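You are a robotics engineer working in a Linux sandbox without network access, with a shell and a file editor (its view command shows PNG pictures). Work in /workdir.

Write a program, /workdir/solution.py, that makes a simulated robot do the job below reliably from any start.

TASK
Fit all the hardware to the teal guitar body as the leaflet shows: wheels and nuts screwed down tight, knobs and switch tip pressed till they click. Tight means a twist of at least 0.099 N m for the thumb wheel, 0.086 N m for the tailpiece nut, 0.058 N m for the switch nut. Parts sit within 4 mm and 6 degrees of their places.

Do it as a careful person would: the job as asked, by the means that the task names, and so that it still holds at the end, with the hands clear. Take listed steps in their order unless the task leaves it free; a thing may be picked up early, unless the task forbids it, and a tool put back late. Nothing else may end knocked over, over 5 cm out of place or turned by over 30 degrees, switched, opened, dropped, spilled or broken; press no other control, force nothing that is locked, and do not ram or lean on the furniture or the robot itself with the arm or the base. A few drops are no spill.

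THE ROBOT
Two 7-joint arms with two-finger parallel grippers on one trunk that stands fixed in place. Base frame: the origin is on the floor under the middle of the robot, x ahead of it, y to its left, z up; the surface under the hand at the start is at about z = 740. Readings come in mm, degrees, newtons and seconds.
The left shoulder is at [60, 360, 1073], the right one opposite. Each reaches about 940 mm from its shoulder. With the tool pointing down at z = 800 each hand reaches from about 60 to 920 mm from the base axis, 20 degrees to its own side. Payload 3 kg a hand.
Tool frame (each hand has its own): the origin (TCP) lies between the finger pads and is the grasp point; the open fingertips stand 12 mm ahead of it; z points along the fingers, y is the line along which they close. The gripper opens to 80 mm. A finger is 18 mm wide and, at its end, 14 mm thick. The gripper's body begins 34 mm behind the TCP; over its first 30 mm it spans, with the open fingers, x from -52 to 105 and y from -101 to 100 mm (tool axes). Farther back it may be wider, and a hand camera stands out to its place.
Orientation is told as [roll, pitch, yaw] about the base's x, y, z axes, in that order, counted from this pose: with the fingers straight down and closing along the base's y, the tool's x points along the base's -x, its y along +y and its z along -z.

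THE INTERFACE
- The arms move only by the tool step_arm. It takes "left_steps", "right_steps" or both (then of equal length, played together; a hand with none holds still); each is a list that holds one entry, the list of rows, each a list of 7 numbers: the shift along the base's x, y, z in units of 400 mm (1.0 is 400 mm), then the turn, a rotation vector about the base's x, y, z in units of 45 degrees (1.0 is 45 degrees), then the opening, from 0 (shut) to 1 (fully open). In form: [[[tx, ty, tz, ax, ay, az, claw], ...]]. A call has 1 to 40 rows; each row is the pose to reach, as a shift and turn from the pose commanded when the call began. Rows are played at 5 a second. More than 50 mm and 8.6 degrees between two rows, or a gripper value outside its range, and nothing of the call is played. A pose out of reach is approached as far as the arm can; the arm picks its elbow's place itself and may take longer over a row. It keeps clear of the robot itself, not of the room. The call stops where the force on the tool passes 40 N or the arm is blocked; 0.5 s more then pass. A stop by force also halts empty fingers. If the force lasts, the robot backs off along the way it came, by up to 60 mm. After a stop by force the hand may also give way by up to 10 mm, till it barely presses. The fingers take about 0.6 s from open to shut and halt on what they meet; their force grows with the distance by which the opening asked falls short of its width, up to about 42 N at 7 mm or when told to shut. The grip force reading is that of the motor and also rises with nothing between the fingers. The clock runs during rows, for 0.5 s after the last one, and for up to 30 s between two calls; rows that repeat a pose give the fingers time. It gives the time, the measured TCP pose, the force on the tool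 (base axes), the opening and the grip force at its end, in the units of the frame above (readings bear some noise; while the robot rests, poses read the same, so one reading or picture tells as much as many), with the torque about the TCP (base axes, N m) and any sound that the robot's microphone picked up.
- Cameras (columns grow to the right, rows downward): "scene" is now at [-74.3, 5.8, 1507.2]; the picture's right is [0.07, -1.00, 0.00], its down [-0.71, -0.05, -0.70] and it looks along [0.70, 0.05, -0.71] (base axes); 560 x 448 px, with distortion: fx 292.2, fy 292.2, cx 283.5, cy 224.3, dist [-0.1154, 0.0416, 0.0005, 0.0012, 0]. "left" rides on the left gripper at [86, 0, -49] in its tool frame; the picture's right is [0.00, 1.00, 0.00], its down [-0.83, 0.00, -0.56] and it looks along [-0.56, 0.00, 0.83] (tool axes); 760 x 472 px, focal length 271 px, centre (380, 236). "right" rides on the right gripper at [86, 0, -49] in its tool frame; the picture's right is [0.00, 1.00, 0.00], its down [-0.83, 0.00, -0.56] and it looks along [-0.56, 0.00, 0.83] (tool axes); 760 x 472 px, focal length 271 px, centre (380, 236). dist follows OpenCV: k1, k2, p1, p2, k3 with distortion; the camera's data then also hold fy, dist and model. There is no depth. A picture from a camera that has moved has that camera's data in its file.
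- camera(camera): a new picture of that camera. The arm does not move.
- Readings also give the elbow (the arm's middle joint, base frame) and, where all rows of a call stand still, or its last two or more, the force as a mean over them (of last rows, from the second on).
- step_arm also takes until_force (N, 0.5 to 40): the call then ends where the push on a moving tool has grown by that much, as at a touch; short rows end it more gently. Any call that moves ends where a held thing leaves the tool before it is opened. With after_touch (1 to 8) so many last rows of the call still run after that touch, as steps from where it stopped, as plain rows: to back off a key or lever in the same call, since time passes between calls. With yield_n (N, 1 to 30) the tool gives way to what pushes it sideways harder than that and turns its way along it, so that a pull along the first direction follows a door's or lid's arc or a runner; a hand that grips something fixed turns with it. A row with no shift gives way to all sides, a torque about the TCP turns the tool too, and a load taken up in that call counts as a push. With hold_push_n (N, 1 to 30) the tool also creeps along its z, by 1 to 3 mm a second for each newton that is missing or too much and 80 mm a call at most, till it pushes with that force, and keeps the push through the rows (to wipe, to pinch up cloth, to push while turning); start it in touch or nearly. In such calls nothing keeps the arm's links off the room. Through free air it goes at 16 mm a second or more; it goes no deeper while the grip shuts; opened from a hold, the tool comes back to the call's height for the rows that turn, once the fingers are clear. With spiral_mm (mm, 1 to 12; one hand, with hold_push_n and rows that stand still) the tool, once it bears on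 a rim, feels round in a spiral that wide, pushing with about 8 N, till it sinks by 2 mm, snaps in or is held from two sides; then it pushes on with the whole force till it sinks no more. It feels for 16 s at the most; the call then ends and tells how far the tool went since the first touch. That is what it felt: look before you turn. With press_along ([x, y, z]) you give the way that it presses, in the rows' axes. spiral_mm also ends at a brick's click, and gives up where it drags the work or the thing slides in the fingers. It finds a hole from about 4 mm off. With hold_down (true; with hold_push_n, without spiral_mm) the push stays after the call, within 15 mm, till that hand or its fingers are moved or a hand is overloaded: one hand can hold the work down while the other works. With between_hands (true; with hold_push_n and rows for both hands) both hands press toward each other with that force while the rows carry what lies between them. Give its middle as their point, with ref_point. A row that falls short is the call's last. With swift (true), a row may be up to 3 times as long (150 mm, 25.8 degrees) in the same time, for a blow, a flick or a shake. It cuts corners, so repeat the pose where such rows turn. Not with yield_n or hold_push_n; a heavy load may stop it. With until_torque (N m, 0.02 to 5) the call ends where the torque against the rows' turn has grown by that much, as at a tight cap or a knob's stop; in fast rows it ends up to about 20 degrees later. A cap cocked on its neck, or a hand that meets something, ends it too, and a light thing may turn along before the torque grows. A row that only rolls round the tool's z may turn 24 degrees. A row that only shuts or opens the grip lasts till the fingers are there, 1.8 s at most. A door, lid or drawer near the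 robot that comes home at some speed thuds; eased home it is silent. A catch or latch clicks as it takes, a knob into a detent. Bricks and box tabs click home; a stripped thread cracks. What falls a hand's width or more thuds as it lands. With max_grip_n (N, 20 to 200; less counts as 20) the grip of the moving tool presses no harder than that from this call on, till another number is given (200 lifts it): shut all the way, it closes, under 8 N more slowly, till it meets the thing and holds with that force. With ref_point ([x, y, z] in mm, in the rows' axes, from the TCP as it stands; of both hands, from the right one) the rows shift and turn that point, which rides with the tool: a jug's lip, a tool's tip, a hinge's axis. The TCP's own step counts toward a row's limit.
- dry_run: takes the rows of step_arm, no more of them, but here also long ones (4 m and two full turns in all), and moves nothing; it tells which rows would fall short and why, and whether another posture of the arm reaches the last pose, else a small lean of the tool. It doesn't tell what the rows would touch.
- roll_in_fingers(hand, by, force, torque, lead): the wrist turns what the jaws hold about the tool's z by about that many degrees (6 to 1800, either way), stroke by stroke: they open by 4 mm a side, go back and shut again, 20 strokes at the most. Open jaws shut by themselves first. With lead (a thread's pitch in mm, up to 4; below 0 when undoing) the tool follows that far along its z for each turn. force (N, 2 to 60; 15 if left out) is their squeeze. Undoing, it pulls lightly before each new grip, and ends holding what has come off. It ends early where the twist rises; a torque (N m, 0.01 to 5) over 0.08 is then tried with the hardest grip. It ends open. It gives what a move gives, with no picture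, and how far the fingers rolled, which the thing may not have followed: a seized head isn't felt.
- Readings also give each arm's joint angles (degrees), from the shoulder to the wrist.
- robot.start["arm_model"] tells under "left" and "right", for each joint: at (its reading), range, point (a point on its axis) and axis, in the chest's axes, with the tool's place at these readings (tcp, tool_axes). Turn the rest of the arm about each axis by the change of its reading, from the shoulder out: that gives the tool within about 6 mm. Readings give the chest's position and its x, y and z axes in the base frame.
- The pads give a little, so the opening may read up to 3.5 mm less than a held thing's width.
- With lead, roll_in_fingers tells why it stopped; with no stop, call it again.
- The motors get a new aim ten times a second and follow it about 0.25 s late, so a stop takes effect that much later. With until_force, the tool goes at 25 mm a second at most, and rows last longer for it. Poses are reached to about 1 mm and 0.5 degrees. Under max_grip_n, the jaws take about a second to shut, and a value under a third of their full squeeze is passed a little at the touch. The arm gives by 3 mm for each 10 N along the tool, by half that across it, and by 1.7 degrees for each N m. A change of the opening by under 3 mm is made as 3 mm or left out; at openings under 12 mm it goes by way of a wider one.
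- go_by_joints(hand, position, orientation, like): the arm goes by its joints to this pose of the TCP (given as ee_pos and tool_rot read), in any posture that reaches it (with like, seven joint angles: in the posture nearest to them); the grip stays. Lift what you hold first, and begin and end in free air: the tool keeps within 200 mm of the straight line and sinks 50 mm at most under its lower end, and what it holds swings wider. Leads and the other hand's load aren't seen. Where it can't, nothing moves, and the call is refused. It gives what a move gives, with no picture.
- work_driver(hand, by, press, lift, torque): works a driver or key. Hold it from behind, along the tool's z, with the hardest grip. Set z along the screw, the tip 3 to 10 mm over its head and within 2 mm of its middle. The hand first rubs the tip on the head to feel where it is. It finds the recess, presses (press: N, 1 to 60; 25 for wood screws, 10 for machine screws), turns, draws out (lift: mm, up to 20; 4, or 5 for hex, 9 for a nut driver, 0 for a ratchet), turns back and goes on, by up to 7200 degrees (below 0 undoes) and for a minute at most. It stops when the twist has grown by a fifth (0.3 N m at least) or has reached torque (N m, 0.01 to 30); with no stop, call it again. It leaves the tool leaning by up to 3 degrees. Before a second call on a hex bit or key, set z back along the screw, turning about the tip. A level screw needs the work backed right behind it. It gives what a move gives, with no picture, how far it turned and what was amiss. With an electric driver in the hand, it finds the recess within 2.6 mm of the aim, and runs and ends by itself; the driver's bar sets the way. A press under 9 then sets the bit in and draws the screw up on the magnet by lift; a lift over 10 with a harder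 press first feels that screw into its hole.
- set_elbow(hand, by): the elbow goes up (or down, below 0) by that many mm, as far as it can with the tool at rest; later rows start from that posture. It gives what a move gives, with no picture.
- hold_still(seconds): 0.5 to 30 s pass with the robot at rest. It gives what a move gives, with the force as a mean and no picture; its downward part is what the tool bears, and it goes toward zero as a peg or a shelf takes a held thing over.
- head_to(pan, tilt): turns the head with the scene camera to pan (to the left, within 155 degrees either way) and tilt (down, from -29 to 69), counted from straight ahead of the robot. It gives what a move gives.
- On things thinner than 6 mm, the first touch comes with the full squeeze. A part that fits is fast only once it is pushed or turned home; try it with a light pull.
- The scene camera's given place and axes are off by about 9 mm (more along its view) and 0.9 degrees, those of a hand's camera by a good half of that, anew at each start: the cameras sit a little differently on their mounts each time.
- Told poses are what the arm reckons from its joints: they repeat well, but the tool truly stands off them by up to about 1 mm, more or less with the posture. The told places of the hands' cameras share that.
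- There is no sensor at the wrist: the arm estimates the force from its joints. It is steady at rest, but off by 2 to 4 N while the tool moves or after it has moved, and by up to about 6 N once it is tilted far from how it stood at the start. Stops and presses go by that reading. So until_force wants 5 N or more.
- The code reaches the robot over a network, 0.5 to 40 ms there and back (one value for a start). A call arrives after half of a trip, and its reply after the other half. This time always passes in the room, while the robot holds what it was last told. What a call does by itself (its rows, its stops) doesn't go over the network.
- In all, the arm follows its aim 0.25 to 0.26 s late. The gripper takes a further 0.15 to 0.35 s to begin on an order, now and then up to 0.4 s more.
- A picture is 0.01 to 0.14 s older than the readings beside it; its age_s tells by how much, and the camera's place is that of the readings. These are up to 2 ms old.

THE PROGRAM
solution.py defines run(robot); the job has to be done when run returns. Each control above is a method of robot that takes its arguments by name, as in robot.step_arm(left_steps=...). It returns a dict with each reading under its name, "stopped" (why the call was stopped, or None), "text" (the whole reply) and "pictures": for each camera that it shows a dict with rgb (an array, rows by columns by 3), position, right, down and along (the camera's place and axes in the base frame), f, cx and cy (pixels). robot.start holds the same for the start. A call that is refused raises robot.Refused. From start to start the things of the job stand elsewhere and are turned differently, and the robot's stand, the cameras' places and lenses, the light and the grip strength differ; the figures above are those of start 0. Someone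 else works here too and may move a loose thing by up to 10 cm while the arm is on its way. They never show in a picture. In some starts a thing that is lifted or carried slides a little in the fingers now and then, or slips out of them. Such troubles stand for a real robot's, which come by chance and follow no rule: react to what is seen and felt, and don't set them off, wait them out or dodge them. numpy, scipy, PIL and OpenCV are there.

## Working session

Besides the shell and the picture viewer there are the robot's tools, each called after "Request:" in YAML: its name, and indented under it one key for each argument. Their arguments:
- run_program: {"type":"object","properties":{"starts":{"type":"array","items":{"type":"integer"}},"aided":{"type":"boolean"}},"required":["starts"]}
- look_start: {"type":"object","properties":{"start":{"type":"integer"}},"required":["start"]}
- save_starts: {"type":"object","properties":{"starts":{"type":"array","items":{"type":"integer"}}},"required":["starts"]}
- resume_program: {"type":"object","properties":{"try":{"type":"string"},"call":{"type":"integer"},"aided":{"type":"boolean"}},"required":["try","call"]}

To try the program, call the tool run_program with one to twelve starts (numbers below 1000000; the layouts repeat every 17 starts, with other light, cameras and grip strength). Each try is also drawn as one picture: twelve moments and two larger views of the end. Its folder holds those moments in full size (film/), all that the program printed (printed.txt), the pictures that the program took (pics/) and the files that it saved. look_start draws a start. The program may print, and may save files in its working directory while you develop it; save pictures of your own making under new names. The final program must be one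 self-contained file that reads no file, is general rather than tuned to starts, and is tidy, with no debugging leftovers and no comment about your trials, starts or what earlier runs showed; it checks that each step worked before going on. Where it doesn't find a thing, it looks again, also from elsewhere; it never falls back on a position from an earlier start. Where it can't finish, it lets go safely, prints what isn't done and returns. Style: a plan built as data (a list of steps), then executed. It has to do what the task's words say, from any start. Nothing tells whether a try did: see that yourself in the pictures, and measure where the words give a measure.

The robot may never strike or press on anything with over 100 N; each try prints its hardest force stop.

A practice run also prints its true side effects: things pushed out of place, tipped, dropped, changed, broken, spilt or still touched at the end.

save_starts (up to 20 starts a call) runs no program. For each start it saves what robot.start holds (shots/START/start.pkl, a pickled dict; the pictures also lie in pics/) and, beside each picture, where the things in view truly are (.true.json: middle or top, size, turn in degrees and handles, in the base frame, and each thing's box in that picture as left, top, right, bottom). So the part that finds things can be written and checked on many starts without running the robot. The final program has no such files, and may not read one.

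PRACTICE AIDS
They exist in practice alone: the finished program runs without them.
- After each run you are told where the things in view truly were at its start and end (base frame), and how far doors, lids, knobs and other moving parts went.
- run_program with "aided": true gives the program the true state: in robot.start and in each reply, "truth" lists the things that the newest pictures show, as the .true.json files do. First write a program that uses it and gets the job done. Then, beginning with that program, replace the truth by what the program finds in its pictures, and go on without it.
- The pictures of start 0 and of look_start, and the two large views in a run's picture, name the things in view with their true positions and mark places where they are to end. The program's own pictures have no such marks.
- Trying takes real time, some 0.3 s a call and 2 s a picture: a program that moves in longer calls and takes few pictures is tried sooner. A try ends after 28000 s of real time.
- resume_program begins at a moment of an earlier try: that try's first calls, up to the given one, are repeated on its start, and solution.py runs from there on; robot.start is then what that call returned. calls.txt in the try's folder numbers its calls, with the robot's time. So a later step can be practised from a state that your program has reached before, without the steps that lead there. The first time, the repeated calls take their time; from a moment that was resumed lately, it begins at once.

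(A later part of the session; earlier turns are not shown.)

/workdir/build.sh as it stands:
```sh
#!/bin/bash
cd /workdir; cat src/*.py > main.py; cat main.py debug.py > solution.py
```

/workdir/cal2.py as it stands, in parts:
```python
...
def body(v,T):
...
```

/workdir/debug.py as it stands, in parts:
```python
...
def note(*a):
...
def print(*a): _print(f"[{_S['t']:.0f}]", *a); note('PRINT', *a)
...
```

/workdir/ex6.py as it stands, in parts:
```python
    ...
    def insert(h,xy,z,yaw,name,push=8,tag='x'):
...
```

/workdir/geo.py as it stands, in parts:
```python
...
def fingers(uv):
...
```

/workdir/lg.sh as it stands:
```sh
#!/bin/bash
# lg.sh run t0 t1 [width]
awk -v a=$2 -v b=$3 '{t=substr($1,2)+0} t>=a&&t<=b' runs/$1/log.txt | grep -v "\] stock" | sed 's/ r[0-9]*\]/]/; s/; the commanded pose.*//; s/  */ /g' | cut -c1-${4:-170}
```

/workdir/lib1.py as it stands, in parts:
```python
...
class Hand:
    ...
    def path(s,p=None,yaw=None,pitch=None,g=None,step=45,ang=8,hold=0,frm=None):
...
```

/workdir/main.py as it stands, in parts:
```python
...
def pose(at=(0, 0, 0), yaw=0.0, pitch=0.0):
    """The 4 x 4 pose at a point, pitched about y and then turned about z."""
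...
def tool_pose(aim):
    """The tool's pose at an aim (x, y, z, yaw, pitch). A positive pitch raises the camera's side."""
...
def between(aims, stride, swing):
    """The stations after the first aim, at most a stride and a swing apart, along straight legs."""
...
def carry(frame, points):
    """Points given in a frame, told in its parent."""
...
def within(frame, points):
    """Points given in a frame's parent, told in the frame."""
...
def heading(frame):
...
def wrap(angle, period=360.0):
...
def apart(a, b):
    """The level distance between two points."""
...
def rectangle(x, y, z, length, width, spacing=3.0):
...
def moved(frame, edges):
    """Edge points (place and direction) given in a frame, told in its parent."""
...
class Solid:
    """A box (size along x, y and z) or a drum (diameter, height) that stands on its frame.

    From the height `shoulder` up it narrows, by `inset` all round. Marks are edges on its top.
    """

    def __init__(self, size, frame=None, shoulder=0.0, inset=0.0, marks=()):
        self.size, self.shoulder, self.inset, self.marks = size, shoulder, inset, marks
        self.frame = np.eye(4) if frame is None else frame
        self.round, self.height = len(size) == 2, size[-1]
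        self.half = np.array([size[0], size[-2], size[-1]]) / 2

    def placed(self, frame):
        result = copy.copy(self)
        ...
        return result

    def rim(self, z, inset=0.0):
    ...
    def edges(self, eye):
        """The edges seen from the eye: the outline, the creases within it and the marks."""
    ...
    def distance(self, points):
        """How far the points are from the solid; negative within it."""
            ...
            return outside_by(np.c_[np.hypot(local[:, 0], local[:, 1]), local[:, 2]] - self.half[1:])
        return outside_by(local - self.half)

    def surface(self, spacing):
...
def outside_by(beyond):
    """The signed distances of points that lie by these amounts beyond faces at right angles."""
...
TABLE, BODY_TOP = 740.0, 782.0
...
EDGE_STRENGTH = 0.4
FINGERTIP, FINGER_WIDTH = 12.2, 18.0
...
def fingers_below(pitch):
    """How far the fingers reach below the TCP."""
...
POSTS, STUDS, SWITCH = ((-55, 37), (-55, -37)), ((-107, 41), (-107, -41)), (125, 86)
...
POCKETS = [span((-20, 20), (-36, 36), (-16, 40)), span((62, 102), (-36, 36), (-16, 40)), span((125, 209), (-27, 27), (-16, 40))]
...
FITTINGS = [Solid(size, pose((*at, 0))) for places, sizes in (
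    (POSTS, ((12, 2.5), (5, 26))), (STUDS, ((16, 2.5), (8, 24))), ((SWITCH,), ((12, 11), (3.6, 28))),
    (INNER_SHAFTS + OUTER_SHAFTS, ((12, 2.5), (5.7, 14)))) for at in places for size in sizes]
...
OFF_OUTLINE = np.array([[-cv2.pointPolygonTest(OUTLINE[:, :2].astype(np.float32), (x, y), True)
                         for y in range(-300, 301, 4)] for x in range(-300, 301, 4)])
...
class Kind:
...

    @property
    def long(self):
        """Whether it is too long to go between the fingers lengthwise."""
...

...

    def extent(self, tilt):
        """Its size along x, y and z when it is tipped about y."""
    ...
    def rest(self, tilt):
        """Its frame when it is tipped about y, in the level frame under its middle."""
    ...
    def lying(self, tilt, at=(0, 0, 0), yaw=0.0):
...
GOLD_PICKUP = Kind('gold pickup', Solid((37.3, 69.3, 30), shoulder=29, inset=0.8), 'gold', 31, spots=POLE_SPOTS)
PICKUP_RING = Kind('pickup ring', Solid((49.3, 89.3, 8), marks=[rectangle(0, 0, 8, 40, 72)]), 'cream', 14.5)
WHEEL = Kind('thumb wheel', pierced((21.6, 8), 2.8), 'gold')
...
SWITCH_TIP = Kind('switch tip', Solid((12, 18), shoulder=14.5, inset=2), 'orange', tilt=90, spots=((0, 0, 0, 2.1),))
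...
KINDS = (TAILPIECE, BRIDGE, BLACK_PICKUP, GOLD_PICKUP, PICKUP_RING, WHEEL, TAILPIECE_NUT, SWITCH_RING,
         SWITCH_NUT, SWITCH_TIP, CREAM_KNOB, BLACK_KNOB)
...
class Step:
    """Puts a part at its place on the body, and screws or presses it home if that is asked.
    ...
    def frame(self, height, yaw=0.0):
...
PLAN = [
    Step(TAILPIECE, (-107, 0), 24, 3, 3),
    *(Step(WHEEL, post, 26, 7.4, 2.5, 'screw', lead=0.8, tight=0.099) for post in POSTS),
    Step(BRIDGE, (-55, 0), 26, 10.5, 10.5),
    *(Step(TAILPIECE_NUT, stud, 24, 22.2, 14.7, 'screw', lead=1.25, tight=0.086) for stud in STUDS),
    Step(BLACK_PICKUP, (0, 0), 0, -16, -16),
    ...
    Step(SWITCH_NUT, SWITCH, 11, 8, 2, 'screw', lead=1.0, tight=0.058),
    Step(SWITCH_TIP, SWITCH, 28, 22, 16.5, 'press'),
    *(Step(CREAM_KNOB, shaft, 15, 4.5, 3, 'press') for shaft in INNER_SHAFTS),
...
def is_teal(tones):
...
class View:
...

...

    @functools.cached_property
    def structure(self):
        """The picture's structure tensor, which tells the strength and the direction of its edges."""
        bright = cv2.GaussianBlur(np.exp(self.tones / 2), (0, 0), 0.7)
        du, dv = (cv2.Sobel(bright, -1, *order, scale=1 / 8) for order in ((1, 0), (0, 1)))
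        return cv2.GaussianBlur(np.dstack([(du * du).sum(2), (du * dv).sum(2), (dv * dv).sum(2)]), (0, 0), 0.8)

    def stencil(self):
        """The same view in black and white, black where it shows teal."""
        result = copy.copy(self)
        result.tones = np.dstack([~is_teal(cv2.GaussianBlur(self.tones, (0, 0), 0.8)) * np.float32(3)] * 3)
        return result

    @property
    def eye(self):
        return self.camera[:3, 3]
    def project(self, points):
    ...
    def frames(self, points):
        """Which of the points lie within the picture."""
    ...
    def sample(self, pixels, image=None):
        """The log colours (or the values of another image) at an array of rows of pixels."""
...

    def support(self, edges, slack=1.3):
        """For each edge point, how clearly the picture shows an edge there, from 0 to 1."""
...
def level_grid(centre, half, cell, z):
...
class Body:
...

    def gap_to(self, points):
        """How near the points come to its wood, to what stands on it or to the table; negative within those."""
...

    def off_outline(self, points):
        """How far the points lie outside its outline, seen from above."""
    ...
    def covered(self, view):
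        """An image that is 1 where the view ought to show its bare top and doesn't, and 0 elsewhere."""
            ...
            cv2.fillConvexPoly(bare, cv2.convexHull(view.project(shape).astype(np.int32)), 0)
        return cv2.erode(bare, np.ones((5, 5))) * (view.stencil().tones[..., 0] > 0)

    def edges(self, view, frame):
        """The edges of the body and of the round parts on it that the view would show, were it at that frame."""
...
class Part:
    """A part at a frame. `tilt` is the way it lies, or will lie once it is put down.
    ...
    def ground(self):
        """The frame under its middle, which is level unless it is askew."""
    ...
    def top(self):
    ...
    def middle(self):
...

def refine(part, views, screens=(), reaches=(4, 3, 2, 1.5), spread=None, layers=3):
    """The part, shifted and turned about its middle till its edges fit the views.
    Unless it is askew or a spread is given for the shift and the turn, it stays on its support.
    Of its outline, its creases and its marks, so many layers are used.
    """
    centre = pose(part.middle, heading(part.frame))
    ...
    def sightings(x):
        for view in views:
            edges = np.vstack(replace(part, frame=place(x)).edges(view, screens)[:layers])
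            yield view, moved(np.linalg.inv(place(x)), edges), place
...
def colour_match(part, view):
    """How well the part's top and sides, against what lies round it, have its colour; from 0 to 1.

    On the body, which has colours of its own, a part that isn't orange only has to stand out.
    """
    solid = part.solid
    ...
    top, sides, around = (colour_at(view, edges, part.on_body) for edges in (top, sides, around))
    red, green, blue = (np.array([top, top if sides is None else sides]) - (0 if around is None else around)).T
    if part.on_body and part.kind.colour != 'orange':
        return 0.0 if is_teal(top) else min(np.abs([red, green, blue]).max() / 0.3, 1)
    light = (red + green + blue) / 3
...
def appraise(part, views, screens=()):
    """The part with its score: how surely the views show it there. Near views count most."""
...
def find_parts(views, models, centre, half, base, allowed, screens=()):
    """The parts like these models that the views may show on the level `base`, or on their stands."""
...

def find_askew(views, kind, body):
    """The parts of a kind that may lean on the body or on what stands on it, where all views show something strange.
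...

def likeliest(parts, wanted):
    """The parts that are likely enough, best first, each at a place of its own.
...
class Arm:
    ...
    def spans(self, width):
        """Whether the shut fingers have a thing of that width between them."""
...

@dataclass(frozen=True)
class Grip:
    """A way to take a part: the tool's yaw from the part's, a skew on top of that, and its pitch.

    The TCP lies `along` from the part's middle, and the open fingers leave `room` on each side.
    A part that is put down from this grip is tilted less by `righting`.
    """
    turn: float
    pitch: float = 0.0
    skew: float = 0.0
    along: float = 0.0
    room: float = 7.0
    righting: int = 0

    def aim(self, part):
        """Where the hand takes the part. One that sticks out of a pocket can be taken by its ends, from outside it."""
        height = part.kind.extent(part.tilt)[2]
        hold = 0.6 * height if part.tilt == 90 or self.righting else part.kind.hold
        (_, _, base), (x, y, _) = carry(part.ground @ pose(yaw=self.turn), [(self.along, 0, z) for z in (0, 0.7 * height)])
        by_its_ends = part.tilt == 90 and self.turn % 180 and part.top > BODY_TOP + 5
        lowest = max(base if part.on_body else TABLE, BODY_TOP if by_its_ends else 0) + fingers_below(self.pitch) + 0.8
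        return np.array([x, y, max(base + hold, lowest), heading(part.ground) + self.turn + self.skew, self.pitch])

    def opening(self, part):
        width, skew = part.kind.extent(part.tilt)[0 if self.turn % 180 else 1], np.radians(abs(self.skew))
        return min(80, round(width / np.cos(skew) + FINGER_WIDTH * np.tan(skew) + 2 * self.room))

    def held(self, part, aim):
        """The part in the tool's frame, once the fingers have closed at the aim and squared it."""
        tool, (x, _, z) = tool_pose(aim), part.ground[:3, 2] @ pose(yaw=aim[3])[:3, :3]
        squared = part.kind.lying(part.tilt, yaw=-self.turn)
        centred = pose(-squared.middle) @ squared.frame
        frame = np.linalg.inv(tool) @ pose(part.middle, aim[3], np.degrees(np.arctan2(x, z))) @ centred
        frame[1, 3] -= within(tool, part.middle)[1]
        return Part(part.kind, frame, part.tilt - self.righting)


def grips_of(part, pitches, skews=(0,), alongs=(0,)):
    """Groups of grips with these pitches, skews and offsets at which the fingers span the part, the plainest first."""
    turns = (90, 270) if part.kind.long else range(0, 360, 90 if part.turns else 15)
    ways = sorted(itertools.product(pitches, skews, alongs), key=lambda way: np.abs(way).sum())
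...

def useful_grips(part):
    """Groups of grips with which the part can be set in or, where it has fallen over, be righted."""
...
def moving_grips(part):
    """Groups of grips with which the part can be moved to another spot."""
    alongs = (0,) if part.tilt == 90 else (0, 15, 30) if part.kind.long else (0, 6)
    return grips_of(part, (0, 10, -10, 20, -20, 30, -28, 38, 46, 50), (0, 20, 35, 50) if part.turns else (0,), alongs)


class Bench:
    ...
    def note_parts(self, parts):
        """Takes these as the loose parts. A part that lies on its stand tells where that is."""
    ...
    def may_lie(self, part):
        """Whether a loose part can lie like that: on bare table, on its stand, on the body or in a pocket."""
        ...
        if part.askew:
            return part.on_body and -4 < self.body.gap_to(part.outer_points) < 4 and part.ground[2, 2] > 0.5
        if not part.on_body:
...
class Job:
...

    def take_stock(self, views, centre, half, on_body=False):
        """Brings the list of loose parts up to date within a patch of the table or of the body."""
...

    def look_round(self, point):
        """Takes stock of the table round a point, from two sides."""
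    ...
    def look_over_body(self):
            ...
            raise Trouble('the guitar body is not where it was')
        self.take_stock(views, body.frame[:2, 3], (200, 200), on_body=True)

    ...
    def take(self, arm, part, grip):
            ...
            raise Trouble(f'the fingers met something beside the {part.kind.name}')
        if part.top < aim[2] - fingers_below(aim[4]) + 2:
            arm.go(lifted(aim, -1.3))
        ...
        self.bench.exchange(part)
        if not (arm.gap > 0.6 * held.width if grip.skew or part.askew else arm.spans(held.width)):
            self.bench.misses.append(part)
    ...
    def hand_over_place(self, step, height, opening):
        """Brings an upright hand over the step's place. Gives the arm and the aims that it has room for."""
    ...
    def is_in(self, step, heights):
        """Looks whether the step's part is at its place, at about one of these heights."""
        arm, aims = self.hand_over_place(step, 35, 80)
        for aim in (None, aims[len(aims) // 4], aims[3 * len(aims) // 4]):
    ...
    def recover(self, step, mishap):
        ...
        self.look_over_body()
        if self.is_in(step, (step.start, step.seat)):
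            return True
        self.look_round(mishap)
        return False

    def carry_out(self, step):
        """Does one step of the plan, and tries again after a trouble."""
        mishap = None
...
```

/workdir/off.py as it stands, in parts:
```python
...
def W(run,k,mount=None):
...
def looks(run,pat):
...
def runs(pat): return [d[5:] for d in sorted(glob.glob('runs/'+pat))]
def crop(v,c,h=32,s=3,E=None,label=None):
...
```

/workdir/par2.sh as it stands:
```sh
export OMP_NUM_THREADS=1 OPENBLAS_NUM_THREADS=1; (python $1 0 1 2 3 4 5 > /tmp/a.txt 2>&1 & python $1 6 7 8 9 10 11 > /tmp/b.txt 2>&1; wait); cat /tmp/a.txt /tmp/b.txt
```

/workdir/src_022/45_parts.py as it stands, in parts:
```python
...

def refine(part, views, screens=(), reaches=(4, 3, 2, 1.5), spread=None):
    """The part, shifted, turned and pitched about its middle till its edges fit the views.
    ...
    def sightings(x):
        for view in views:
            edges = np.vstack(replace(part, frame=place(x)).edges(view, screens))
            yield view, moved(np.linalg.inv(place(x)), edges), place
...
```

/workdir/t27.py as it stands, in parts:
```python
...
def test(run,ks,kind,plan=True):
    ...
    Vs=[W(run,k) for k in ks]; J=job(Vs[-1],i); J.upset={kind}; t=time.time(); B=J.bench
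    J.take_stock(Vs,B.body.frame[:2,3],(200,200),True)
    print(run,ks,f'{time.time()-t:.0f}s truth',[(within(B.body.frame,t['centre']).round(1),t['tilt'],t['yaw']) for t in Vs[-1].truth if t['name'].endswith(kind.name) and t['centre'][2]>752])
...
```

```bash
cd /workdir; ./lg.sh 026_start18 1936 2002 120 | grep -E "press|>|PRINT" | awk '{printf "%s %s %s | ", $3,$4,$5} END{print ""}'; cat > t32.py <<'E'
from off import *
import re
st=PLAN[12]
for r in runs('019_*')+runs('02[0-6]_*'):
  if not os.path.exists(f'runs/{r}/log.txt'): continue
  out=[]
  for k,m in looks(r,r'in place switch tip ([-\d.]+) \[ *([-\d.]+) +([-\d.]+) +([-\d.]+)'):
    try: v=W(r,k)
    except Exception: continue
    p=Part(st.kind,v.body.frame@st.frame(float(m[4])))
    out.append(f'{m[1]}/{colour_match(p,v):.1f}')
  if out: print(r,*out)
E
python3 t32.py
```

```text
> step_arm stopped | press 1.16 1.00 | press 1.16 4.20 | press 1.16 6.10 | press 1.36 7.20 | press 1.26 9.90 | press 1.16 11.60 | press 0.56 14.10 | press 0.36 15.60 | press 0.06 16.80 | press -0.14 18.50 | press -0.44 22.00 | press -0.44 23.30 | press -0.54 25.10 | press -0.54 28.30 | press -0.64 29.50 | press -0.74 33.00 | press -0.74 34.30 | > step_arm stopped | PRINT switch tip: | > step_arm stopped | press -0.58 1.70 | press -0.48 4.40 | press -0.58 5.60 | press -0.58 8.70 | press -0.58 10.50 | press -0.58 13.20 | press -0.78 14.50 | press -0.78 16.10 | press -0.98 18.20 | press -1.08 19.80 | press -1.18 22.40 | > step_arm heard: | press -5.28 19.80 | 
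019_start0 0.59/1.0 0.67/1.0 0.65/1.0 0.45/1.0
019_start1 0.47/1.0 0.49/1.0
019_start10 0.73/1.0 0.61/1.0
019_start11 0.67/1.0 0.66/1.0
019_start14 0.53/1.0 0.52/1.0
019_start15 0.20/0.0 0.33/0.0 0.37/0.0 0.30/0.0 0.34/0.0 0.28/0.0 0.30/0.0 0.62/1.0 0.57/1.0
019_start16 0.48/1.0 0.67/1.0
019_start2 0.63/1.0 0.51/1.0
019_start5 0.64/1.0 0.59/1.0
019_start8 0.47/1.0 0.54/1.0
020_start16 0.69/1.0 0.74/1.0
020_start2 0.72/1.0 0.79/1.0
020_start8 0.72/1.0 0.46/1.0 0.63/1.0
022_start12 0.20/0.0 0.20/0.0 0.24/0.8 0.28/0.0 0.18/0.0 0.15/0.0
022_start5 0.12/0.0 0.42/1.0 0.07/0.0 0.80/1.0 0.84/1.0
022_start7 0.69/1.0 0.72/1.0
022_start8 0.09/0.0 0.18/0.0 0.35/1.0 0.69/1.0 0.78/1.0
026_start17 0.81/1.0 0.83/1.0
026_start18 0.75/1.0 0.73/1.0 0.72/1.0 0.70/1.0
026_start19 0.49/1.0 0.68/1.0
026_start22 0.71/1.0 0.80/1.0
026_start23 0.09/0.0 0.22/0.0 0.09/0.0 0.74/1.0 0.63/1.0
026_start24 0.25/0.0 0.25/0.0 0.15/0.0 0.27/0.0 0.17/0.0 0.14/0.0 0.72/1.0 0.73/1.0
026_start25 0.18/0.0 0.32/0.6 0.53/1.0 0.53/1.0 0.22/0.0 0.35/1.0 0.58/1.0 0.34/0.3 0.14/0.0 0.40/0.3 0.53/1.0 0.48/1.0 0.12/0.0 0.40/0.5 0.51/1.0 0.41/0.2 0.16/0.0 0.45/0.3 0.51/1.0 0.49/1.0
026_start26 0.72/1.0 0.71/1.0
026_start27 0.62/1.0 0.62/1.0
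```

```bash
cd /workdir; cat > t33.py <<'E'
from off import *
st=PLAN[12]; ims=[]
for r,n in (('026_start25',6),('026_start18',3),('026_start19',1),('019_start1',2)):
  for k,m in list(looks(r,r'in place switch tip ([-\d.]+) \[ *([-\d.]+) +([-\d.]+) +([-\d.]+)'))[:n]:
    v=W(r,k); p=Part(st.kind,v.body.frame@st.frame(float(m[4]))); ims.append(crop(v,p.middle,45,3,np.vstack(p.edges(v)),f'{r[4:]} {m[1]}'))
cv2.imwrite('v/a.png',np.vstack([np.hstack(ims[:6]),np.hstack(ims[6:12])])[...,::-1])
E
python3 t33.py; ./lg.sh 026_start25 2588 2670 140 | grep -v press | head -30
```

```text
[2588 #1537] PRINT switch tip: the switch tip does not go in; looking again
[2607 #1548] look 207 right [ 439.3 -220.3 915.9 0.2 10. ] [-21 -6 40 148 10 46 11]
[2609 #1552] look 208 right [ 509.8 -320.7 889.5 0.1 24.9] [-29 16 34 128 -7 64 10]
[2618 #1558] look 209 left [458.1 47.3 899.2 0.1 10. ] [ 12 13 25 130 1 47 36]
[2618 #1558] body anew [439.9 -22.6 782.5] -92.06 0.88
[2627 #1564] look 210 right [453.9 -93.1 899.1 -0.4 10.4] [-20 13 52 135 -7 46 38]
[2627 #1564] body anew [439.6 -22.2 782.6] -92.10 0.89
[2638 #1568] look 211 right [ 520.7 -149.8 836.3 117.5 -0.3] [-34 32 56 133 -46 37 -61]
[2638 #1568] track [439.4 -22.2 782.8] -92.02 0.86
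[2638 #1568] in place switch tip 0.18 [ 0.1 -0.2 16.2]
[2642 #1572] look 212 right [ 521.1 -150.7 836.2 -2.4 0.2] [-14 22 35 135 -26 30 45]
[2642 #1572] track [439.5 -22.4 781.9] -92.09 0.88
[2642 #1572] in place switch tip 0.32 [-0.5 0. 21.7]
[2647 #1576] look 213 right [ 521. -149.9 836.3 141.6 -0.2] [-38 36 59 132 -51 40 -82]
[2647 #1576] track [439.2 -22.3 783. ] -92.02 0.88
[2647 #1576] in place switch tip 0.53 [-0.4 0.1 21.9]
[2649 #1580] look 214 right [ 520.8 -150.1 836.2 129.4 0.1] [-36 34 57 133 -49 38 -71]
[2649 #1580] track [439.3 -22.3 782.7] -92.02 0.87
[2649 #1580] in place switch tip 0.53 [-0.1 0.1 26. ]
[2667 #1597] PRINT switch tip: the switch tip did not click; looking again
```

View /workdir/v/a.png

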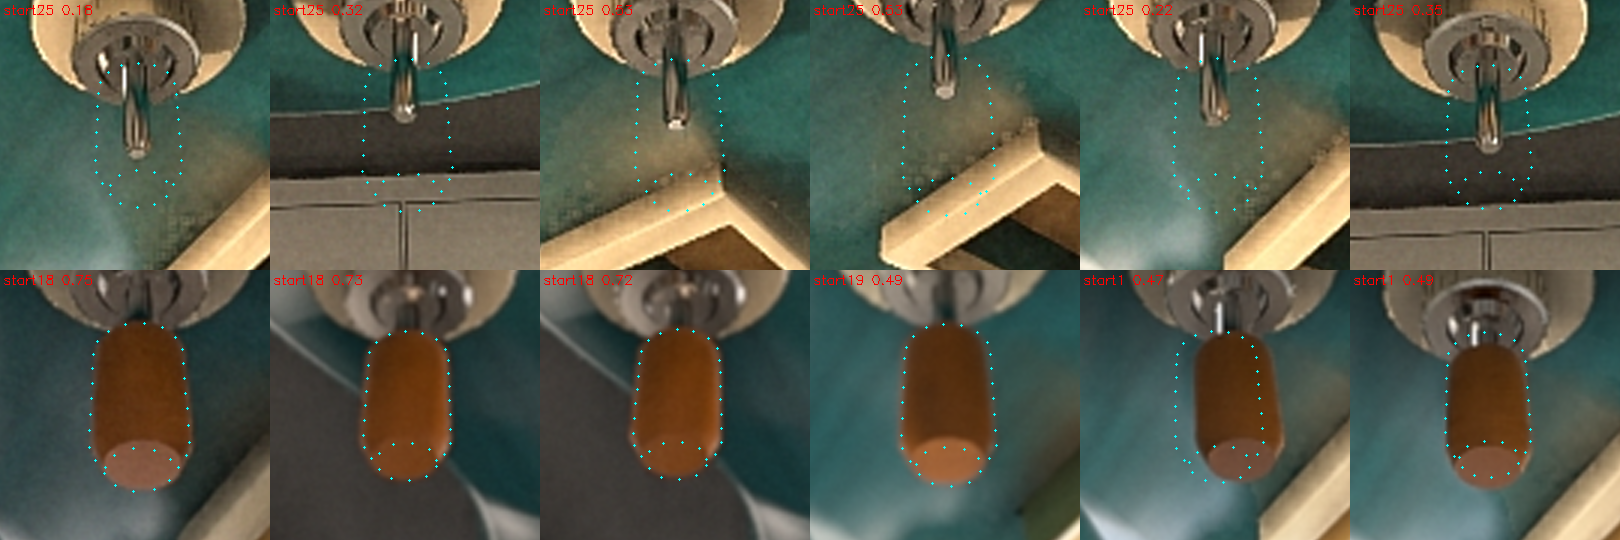

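```bash
cd /workdir; cat > /tmp/e.py <<'E'
import sys; sys.path.insert(0,'/workdir'); from ed import *
# --- solids with an opening
sub('10','''    From the height `shoulder` up it narrows, by `inset` all round. Marks are edges on its top.
    """

    def __init__(self, size, frame=None, shoulder=0.0, inset=0.0, marks=()):
        self.size, self.shoulder, self.inset, self.marks = size, shoulder, inset, marks
''','''    From the height `shoulder` up it narrows, by `inset` all round. Marks are edges on its top.
    A box may have a `window` (size along x and y) right through it.
    """

    def __init__(self, size, frame=None, shoulder=0.0, inset=0.0, marks=(), window=None):
        self.size, self.shoulder, self.inset, self.window = size, shoulder, inset, window
        self.marks = [rectangle(0, 0, size[-1], *window)] if window else marks
''')
sub('10','''        return outside_by(local - self.half)
''','''        if self.window:
            return np.maximum(outside_by(local - self.half), -outside_by(local[:, :2] - np.divide(self.window, 2)))
        return outside_by(local - self.half)

    def core(self):
        """Points just within its outer edges."""
        return np.vstack([self.rim(z, 2)[:, :3] for z in (0.1 * self.height, 0.9 * self.height)])
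''')
sub('20',"Solid((49.3, 89.3, 8), marks=[rectangle(0, 0, 8, 40, 72)])","Solid((49.3, 89.3, 8), window=(40, 72))")
sub('20',"Step(SWITCH_TIP, SWITCH, 28, 22, 16.5, 'press')","Step(SWITCH_TIP, SWITCH, 28, 23.5, 16.5, 'press')")
# --- views
between('30','    def stencil(self):','    @property\n    def eye','''    @functools.cached_property
    def teal(self):
        return is_teal(cv2.GaussianBlur(self.tones, (0, 0), 0.8))

    @functools.cached_property
    def edge_gaps(self):
        """For each of twelve directions across an edge, how far each pixel is from such an edge."""
        uu, uv, vv = np.moveaxis(self.structure, 2, 0)
        across, strength = np.arctan2(2 * uv, uu - vv) / 2, np.sqrt(np.hypot(uu - vv, 2 * uv))
        pixels, step = np.dstack(np.indices(across.shape)[::-1]), np.dstack([np.cos(across), np.sin(across)])
        ridge = strength >= np.maximum(*(self.sample(pixels + k * step, strength) for k in (1, -1))).clip(EDGE_STRENGTH)
        return np.array([cv2.distanceTransform(np.uint8(~ridge | (np.abs(wrap(across - way, np.pi)) > np.pi / 14)),
                                               cv2.DIST_L2, 3) for way in np.arange(12) * np.pi / 12])

''')
sub('30','''    def support(self, edges''','''    def nearness(self, points, ways, slack):
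        """For rows of edge points and their directions, how near each row comes to edges that run like that."""
        pixels = self.project(points)
        du, dv = np.moveaxis(self.project(points + ways) - pixels, 2, 0)
        u, v = np.moveaxis(np.round(pixels).astype(int) % self.tones.shape[1::-1], 2, 0)
        gaps = self.edge_gaps[np.round(np.arctan2(du, -dv) * 12 / np.pi).astype(int) % 12, v, u]
        return (self.frames(points) / (1 + (gaps / slack) ** 2)).mean(1)

    def support(self, edges''')
# --- body
between('40','    def gap_to(self','    def off_outline','''    def relief(self):
        """The height of its wood and of what stands on it, on the grid of OFF_OUTLINE but twice as fine."""
        grid = level_grid((0, 0), 300, 2, 0)
        points = grid.reshape(-1, 3)
        heights = np.where(self.off_outline(carry(self.frame, points)) < 0, 0, TABLE - BODY_TOP)
        for pocket in POCKETS:
            heights[pocket.distance(points) < 0] = pocket.frame[2, 3]
        for solid in (*FITTINGS, *self.parts.values()):
            under = solid.distance(points + (0, 0, solid.frame[2, 3] + solid.half[2])) < -0.9
            heights[under] = np.maximum(heights[under], solid.frame[2, 3] + solid.height)
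        return heights.reshape(grid.shape[:2])

''')
sub('40',"(view.stencil().tones[..., 0] > 0)","~view.teal")
# --- parts
between('45','    @property\n    def outer_points','    @property\n    def middle','')
sub('45',", spread=None, layers=3):",", spread=None):")
sub('45',"    Of its outline, its creases and its marks, so many layers are used.\n","")
sub('45',"edges(view, screens)[:layers])","edges(view, screens))")
sub('45','''    On the body, which has colours of its own, a part that isn't orange only has to stand out.
''','''    The body has colours of its own: there, orange is judged by itself, and other parts only have to stand out.
''')
sub('45','''    red, green, blue = (np.array([top, top if sides is None else sides]) - (0 if around is None else around)).T
    if part.on_body and part.kind.colour != 'orange':
''','''    faces = np.array([top, top if sides is None else sides])
    red, green, blue = (faces - (0 if around is None else around)).T
    if part.on_body and part.kind.colour == 'orange':
        return float(np.clip((faces[:, 0] - faces[:, 1]).mean() / 0.15 - 1.3, 0, 1))
    if part.on_body:
''')
between('45','def find_askew','def likeliest','''def askew_part(kind, middle, turn):
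    """The part with that middle and those axes, named by the way of lying that it is nearest to."""
    x, y, z = (turn * (1, 1, 1) if turn[2, 2] > 0 else turn * (-1, 1, -1)).T
    if kind.solid.round:
        y = np.cross((0, 0, 1), z) / np.hypot(*z[:2])
    frame = pose(middle - z * kind.solid.height / 2)
    frame[:3, :3] = np.transpose([np.cross(y, z), y, z])
    if frame[2, 0] > 0:
        frame = frame @ pose(yaw=180)
    return Part(kind, frame, 90 if kind.may_tip and -frame[2, 0] > frame[2, 2] else 0, askew=True)


def find_askew(views, kind, body, swarms=12, size=100):
    """The parts of a kind that may lean on the body or on what stands on it.

    Swarms of poses set out from where all views show something strange. Of each swarm, the poses
    that fit the pictures best are kept, varied less and less, and let down on the body's relief.
    """
    grid, covers = level_grid((0, 0), 220, 3, 15), [body.covered(view) for view in views]
    odds = np.min([ndimage.gaussian_filter(view.sample(view.project(carry(body.frame, grid)), cover), 4)
                   for view, cover in zip(views, covers)], axis=0).ravel() ** 2
    if odds.max() < 0.003:
        return
    solid, relief, chance, count = kind.solid, body.relief(), np.random.default_rng(0), swarms * size
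    edges = moved(pose((0, 0, -solid.half[2])), np.vstack([solid.rim(0), solid.rim(solid.height), *solid.marks[:2]]))
    edges, core = edges[::1 + len(edges) // 90], (solid.core() - (0, 0, solid.half[2]))[::2]
    places = chance.choice(grid.reshape(-1, 3), count, p=odds / odds.sum())
    turns = Rotation.from_euler('yz', chance.uniform(-1, 1, (count, 2)) * (90 if kind.may_tip else 45, 180), degrees=True)
    for spread in np.geomspace(1, 0.15, 30):
        places = (places + chance.normal(0, 6 * spread, (count, 3))) * (1, 1, 0)
        turns = Rotation.from_rotvec(chance.normal(0, 10 * spread, (count, 3)), degrees=True) * turns
        axes = turns.as_matrix().transpose(0, 2, 1)
        x, y, z = np.moveaxis(core @ axes + places[:, None], 2, 0)
        places[:, 2] = (ndimage.map_coordinates(relief, [x / 2 + 150, y / 2 + 150], order=0) - z).max(1)
        places[:, 2] += chance.normal(1, 1.5, count)
        inner, outer = (carry(body.frame, points @ axes + places[:, None]) for points in (core, edges[:, :3]))
        merits = sum(view.nearness(outer, edges[:, 3:] @ axes @ body.frame[:3, :3].T, 12 * spread)
                     + view.sample(view.project(inner), cv2.GaussianBlur(cover / 2 - view.teal, (0, 0), 8 * spread)).mean(1)
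                     for view, cover in zip(views, covers))
        best = np.argsort(-merits.reshape(swarms, size))[:, np.arange(size) % (size // 3)]
        best = (best + size * np.arange(swarms)[:, None]).ravel()
        places, turns = places[best], turns[best]
    screens = body.bulk + body.solids
    for place, turn in zip(places[::size], turns[::size].as_matrix()):
        part = askew_part(kind, carry(body.frame, place), body.frame[:3, :3] @ turn)
        part = appraise(refine(part, views, screens, (5, 4, 3, 2, 1.5)), views, screens)
        if part.score > 0.6:
            yield replace(part, score=0.9 * part.score)


''')
sub('45',"(turn * (1, 1, 1) if turn[2, 2] > 0 else turn * (-1, 1, -1)).T\n    if kind","(turn if turn[2, 2] > 0 else turn * (-1, 1, -1)).T\n    if kind")
sub('45',"    x, y, z = (turn if","    _, y, z = (turn if")
sub('40',"on the grid of OFF_OUTLINE but twice as fine.","on a grid of 2 mm in its own frame.")
# --- grips
between('60','@dataclass(frozen=True)\nclass Grip','def useful_grips','''@dataclass(frozen=True)
class Grip:
    """A way to take a part: the tool's yaw from the part's, a skew on top of that, and its pitch.

    The TCP lies `along` from the part's middle, and the open fingers leave `room` on each side.
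    They span the whole part, or pinch the `wall` on that side (1 or -1) of its window. A part that
    is askew is taken `rise` over its middle. One that is put down from this grip is tilted less by `righting`.
    """
    turn: float
    pitch: float = 0.0
    skew: float = 0.0
    along: float = 0.0
    room: float = 7.0
    righting: int = 0
    wall: int = 0
    rise: float = 0.0

    def width(self, part):
        """The size of what comes between the fingers."""
        axis = 0 if self.turn % 180 else 1
        whole = part.kind.extent(part.tilt)[axis]
        return (whole - part.kind.solid.window[axis]) / 2 if self.wall else whole

    def slope(self, part):
        """The sine of the part's slope from one finger to the other."""
        return abs((part.ground @ pose(yaw=self.turn))[2, 1])

    def spot(self, part):
        """The middle of what comes between the fingers, in the frame under the part."""
        across = self.wall * (replace(self, wall=0).width(part) - self.width(part)) / 2
        return carry(pose(yaw=self.turn), (self.along, across, part.kind.extent(part.tilt)[2] / 2))

    def aim(self, part):
        """Where the hand takes the part. One that sticks out of a pocket can be taken by its ends, from outside it."""
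        (x, y, z), base, height = carry(part.ground, self.spot(part)), part.ground[2, 3], part.kind.extent(part.tilt)[2]
        hold = 0.6 * height if part.tilt == 90 or self.righting else part.kind.hold
        by_its_ends = part.tilt == 90 and self.turn % 180 and part.top > BODY_TOP + 5
        lowest = max(base if part.on_body else TABLE, BODY_TOP if by_its_ends else 0) + fingers_below(self.pitch) + 0.8
        return np.array([x, y, z + self.rise if part.askew else max(base + hold, lowest),
                         heading(part.ground) + self.turn + self.skew, self.pitch])

    def opening(self, part):
        skew, lean = np.radians(abs(self.skew)), self.slope(part) * part.kind.extent(part.tilt)[2]
        return min(80, round(self.width(part) / np.cos(skew) + FINGER_WIDTH * np.tan(skew) + lean + 2 * self.room))

    def held(self, part, aim):
        """The part in the tool's frame, once the fingers have closed at the aim and squared it."""
        tool, (x, _, z) = tool_pose(aim), part.ground[:3, 2] @ pose(yaw=aim[3])[:3, :3]
        spot, turn = carry(part.ground, self.spot(part)), self.turn % (part.turns or 1)
        squared = pose(-replace(self, turn=turn).spot(part)) @ part.kind.rest(part.tilt)
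        if turn != self.turn:
            squared = pose(-carry(pose(yaw=turn - self.turn), self.spot(part))) @ part.kind.rest(part.tilt)
        frame = np.linalg.inv(tool) @ pose(spot, aim[3], np.degrees(np.arctan2(x, z))) @ pose(yaw=-turn) @ squared
        frame[1, 3] -= within(tool, spot)[1]
        return Part(part.kind, frame, part.tilt - self.righting)


def turns_of(part):
    """The yaws from the part's own at which the fingers span it."""
    return (90, 270) if part.kind.long else range(0, 360, 90 if part.turns else 15)


def grips_of(part, pitches, skews=(0,), alongs=(0,)):
    """Groups of grips with these pitches, skews and offsets, the plainest first."""
    ways = sorted(itertools.product(pitches, skews, alongs), key=lambda way: np.abs(way).sum())
    return [[Grip(turn, pitch, *way, room) for turn in turns_of(part)
             for way in set(itertools.product((skew, -skew), (along, -along)))]
            for (pitch, skew, along), room in itertools.product(ways, (7, 4))]


def leaning_grips(part):
    """Groups of grips for a part that is askew, at which both pads meet it. The deepest come first."""
    height = part.kind.extent(part.tilt)[2]
    sides = [(turn, 0) for turn in turns_of(part)]
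    sides += itertools.product((0, 90, 180, 270), (1, -1)) if part.kind.solid.window else ()
    groups = [[Grip(turn, pitch, 0, sign * along, room, 0, wall, rise) for turn, wall in sides for sign in {1, -1 if along else 1}]
              for pitch, rise, along, room in itertools.product((0, 15, -15, 30), (6, 10, height / 2 + 8), (0, 6, 20), (7, 4))]
    groups = [[grip for grip in grips if grip.slope(part) * grip.width(part) < height / 2 + 4
               and abs(grip.along) < 0.3 * replace(grip, turn=grip.turn + 90, wall=0).width(part)] for grips in groups]
    return [grips for grips in groups if grips]


''')
sub('60','''        squared = pose(-replace(self, turn=turn).spot(part)) @ part.kind.rest(part.tilt)
        if turn != self.turn:
            squared = pose(-carry(pose(yaw=turn - self.turn), self.spot(part))) @ part.kind.rest(part.tilt)
        frame = np.linalg.inv(tool) @ pose(spot, aim[3], np.degrees(np.arctan2(x, z))) @ pose(yaw=-turn) @ squared
''','''        squared = part.kind.lying(part.tilt, -carry(pose(yaw=-self.turn), self.spot(part)), -turn)
        frame = np.linalg.inv(tool) @ pose(spot, aim[3], np.degrees(np.arctan2(x, z))) @ squared.frame
''')
sub('60','''    """Groups of grips with which the part can be moved to another spot."""
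''','''    """Groups of grips with which the part can be moved to another spot."""
    if part.askew:
        return leaning_grips(part)
''')
sub('60',"return part.on_body and -4 < self.body.gap_to(part.outer_points) < 4 and part.ground[2, 2] > 0.5","return part.on_body and part.ground[2, 2] > 0.5")
# --- job
between('70','    def take_stock','    def look_round','''    def models(self, kinds):
        """The ways in which parts of these kinds may lie, as far as they are still wanted."""
        return [kind.lying(tilt) for kind in kinds if any(step.kind is kind for step in self.to_do)
                for tilt in (0, 90) if tilt == kind.tilt or kind in self.upset and kind.may_tip]

    def take_stock(self, views, centre, half):
        """Brings the list of loose parts up to date within a patch of the table."""
        bench, screens = self.bench, self.bench.body.bulk
        known = [appraise(part, views, screens) if (np.abs(part.middle[:2] - centre) < half).all()
                 and not part.on_body else part for part in bench.loose]
        found = find_parts(views, self.models(KINDS), centre, half, TABLE, bench.may_lie, screens)
        bench.note_parts(likeliest([*known, *map(bench.as_known, found)], [step.kind for step in self.to_do]))
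        note('stock', [(part.kind.name, part.tilt + part.askew, *part.middle.round().tolist(), round(float(part.score), 2)) for part in bench.loose])

    def take_stock_of_body(self, views):
        """Brings the list of loose parts up to date on the body. Outside its pockets, a part has to hide some teal."""
        bench, body, wanted = self.bench, self.bench.body, [step.kind for step in self.to_do]
        screens, covers = body.bulk + body.solids, [body.covered(view) for view in views]

        def allowed(part):
            core = carry(part.frame, part.kind.solid.core())[None]
            hiding = np.mean([view.sample(view.project(core), cover) for view, cover in zip(views, covers)])
            return bench.may_lie(part) and (hiding > (0.1 if part.askew else 0.3) or part.ground[2, 3] < BODY_TOP - 10)
        levels = [(body.frame[:3, 3], 200)] + [(carry(body.frame, pocket.frame[:3, 3]), 36) for pocket in POCKETS]
        parts = [part for part in bench.loose if not part.on_body]
        for at, half in levels:
            parts += find_parts(views, self.models(self.upset), at[:2], half, at[2], allowed, screens)
        for kind in self.upset:
            if sum(part.kind is kind and part.score > 0.75 for part in likeliest(parts, wanted)) < wanted.count(kind):
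                parts += filter(allowed, find_askew(views, kind, body))
        bench.note_parts(likeliest(map(bench.as_known, parts), wanted))
        note('stock', [(part.kind.name, part.tilt + part.askew, *part.middle.round().tolist(), round(float(part.score), 2)) for part in bench.loose])

''')
sub('70',"self.take_stock(views, body.frame[:2, 3], (200, 200), on_body=True)","self.take_stock_of_body(views)")
sub('70',"if not (arm.gap > 0.6 * held.width if grip.skew or part.askew else arm.spans(held.width)):","if not (arm.gap > 0.6 * grip.width(part) if grip.skew or part.askew else arm.spans(grip.width(part))):")
sub('70',"        if part.top < aim[2] - fingers_below(aim[4]) + 2:","        if not part.askew and part.top < aim[2] - fingers_below(aim[4]) + 2:")
sub('70',"arm, aims = self.hand_over_place(step, 35, 80)","arm, aims = self.hand_over_place(step, self.bench.level - BODY_TOP + FINGERTIP, 80)")
sub('70','''        if self.is_in(step, (step.start, step.seat)):
            return True
        self.look_round(mishap)
        return False
''','''        if self.is_in(step, (step.start, step.seat)):
            place = carry(self.bench.body.frame, (*step.place, 0))
            self.bench.note_parts([part for part in self.bench.loose if apart(part.middle, place) > 8])
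            return True
        self.look_round(mishap)
        return False
''')
E
python3 /tmp/e.py; ./build.sh; sed -i 's/J.take_stock(Vs,B.body.frame\[:2,3\],(200,200),True)/J.take_stock_of_body(Vs)/' t27.py; cat > t34.py <<'E'
from t31 import *
for n in map(int,sys.argv[1:]):
    run,ks,kind=CASES[n]; test(run,ks,kind)
E
./par2.sh t34.py
```

```text
Still running in the background as job /tmp/bash_jobs.1000/92d7f4704b9f (pid 16323).
```

```bash
cd /workdir; cat /tmp/bash_jobs.1000/92d7f4704b9f/rc 2>/dev/null; echo ---; cat /tmp/a.txt; echo ---; cat /tmp/b.txt; echo ---; ps aux | grep python | head; nproc; wc -l src/*.py
```

```text
---
---
026_start28 (34, 35) 10s truth [(array([-79.3,  -3.3,  26.8]), 36, 90.0)]
     black pickup t0 a1 [-79.7  -3.5  26. ] lean35 yaw-85 0.69
     way ('left', Grip(turn=0, pitch=0, skew=0, along=0, room=7, righting=0, wall=0, rise=6), array([669.71, 360.75, 762.  ,   0.  , -30.  ])) 0s
026_start28 (198, 199) 8s truth [(array([-129.7,   33.9,   17.9]), 35, 78.0)]
     pickup ring t0 a1 [-130.9   32.4   18.6] lean36 yaw78 0.77
     pickup ring t0 a1 [-131.1   32.6   18.2] lean36 yaw78 0.77
     pickup ring t0 a1 [-131.1   32.6   18.4] lean36 yaw78 0.77
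     pickup ring t0 a1 [-131.    32.4   18.6] lean36 yaw78 0.77
     pickup ring t0 a1 [-131.2   32.7   18.2] lean36 yaw78 0.77
     pickup ring t0 a1 [-131.    32.4   18.7] lean35 yaw78 0.77
     pickup ring t0 a1 [-131.2   32.7   18.2] lean36 yaw78 0.77
     pickup ring t0 a1 [-131.4   33.1   17.4] lean35 yaw78 0.73
     pickup ring t0 a1 [-130.6   32.8   17.9] lean37 yaw78 0.67
     way ('left', Grip(turn=180, pitch=0, skew=0, along=0, room=7, righting=0, wall=-1, rise=6), array([797.04, 364.51, 755.96,  90.  ,  35.62])) 0s
022_start11 (48, 49) 7s truth [(array([-138.7,   16.3,    6.6]), 4, 84.0)]
     pickup ring t0 a1 [-137.7   16.6    5.3] lean4 yaw84 0.86
     pickup ring t0 a1 [-137.7   16.6    5.3] lean4 yaw84 0.86
     pickup ring t0 a1 [-137.7   16.6    5.3] lean4 yaw84 0.86
     pickup ring t0 a1 [-137.7   16.6    5.3] lean4 yaw84 0.86
     pickup ring t0 a1 [-137.7   16.6    5.3] lean4 yaw84 0.86
     pickup ring t0 a1 [-137.7   16.6    5.3] lean4 yaw84 0.86
     pickup ring t0 a1 [-137.7   16.6    5.3] lean4 yaw84 0.86
     pickup ring t0 a1 [-137.7   16.6    5.3] lean4 yaw84 0.86
     pickup ring t0 a1 [-137.7   16.6    5.3] lean4 yaw84 0.86
     pickup ring t0 a1 [-137.7   16.6    5.3] lean4 yaw84 0.86
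     pickup ring t0 a1 [-137.7   16.6    5.3] lean4 yaw84 0.86
     pickup ring t0 a1 [-137.7   16.6    5.3] lean4 yaw84 0.86
     pickup ring t0 a0 [-138.2   16.9    3.6] lean0 yaw84 0.84
     way ('left', Grip(turn=270, pitch=0, skew=0, along=0, room=7, righting=0, wall=1, rise=10), array([737.38, 366.07, 754.3 ,  60.  ,   0.04])) 1s
026_start20 (40, 41) 3s truth [(array([87.4, -9.7, 14.8]), 180, 88.0)]
     gold pickup t0 a0 [87.4 -9.4 14.9] lean0 yaw88 0.83
     way ('left', Grip(turn=270, pitch=0, skew=0, along=0, room=7, righting=0, wall=0, rise=0.0), array([ 492.14, -275.71,  771.3 , -210.  ,   -0.  ])) 1s
026_start19 (26, 27) 2s truth [(array([-137.4,   44.2,    7. ]), 0, -122.0)]
     bridge t0 a0 [-138.    44.2    5.1] lean0 yaw58 0.89
     way ('left', Grip(turn=270, pitch=0, skew=0, along=-15, room=4, righting=0, wall=0, rise=0.0), array([548.95, 248.46, 753.3 ,  60.  ,   0.  ])) 0s
026_start22 (12, 13) 2s truth [(array([-152.4,   38.5,    5.8]), 0, 69.0)]
     tailpiece t0 a0 [-153.    38.2    6.1] lean0 yaw69 0.83
     way ('left', Grip(turn=270, pitch=0, skew=0, along=0, room=7, righting=0, wall=0, rise=0.0), None) 0s
---
agent    16420  0.0  0.0   4320  2656 ?        S    02:07   0:00 grep python
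2
    16 src/00_head.py
   195 src/10_geometry.py
   184 src/20_model.py
   135 src/30_view.py
   184 src/40_find.py
   244 src/45_parts.py
    42 src/47_room.py
   154 src/50_arm.py
   307 src/60_bench.py
   544 src/70_job.py
  2005 total
```

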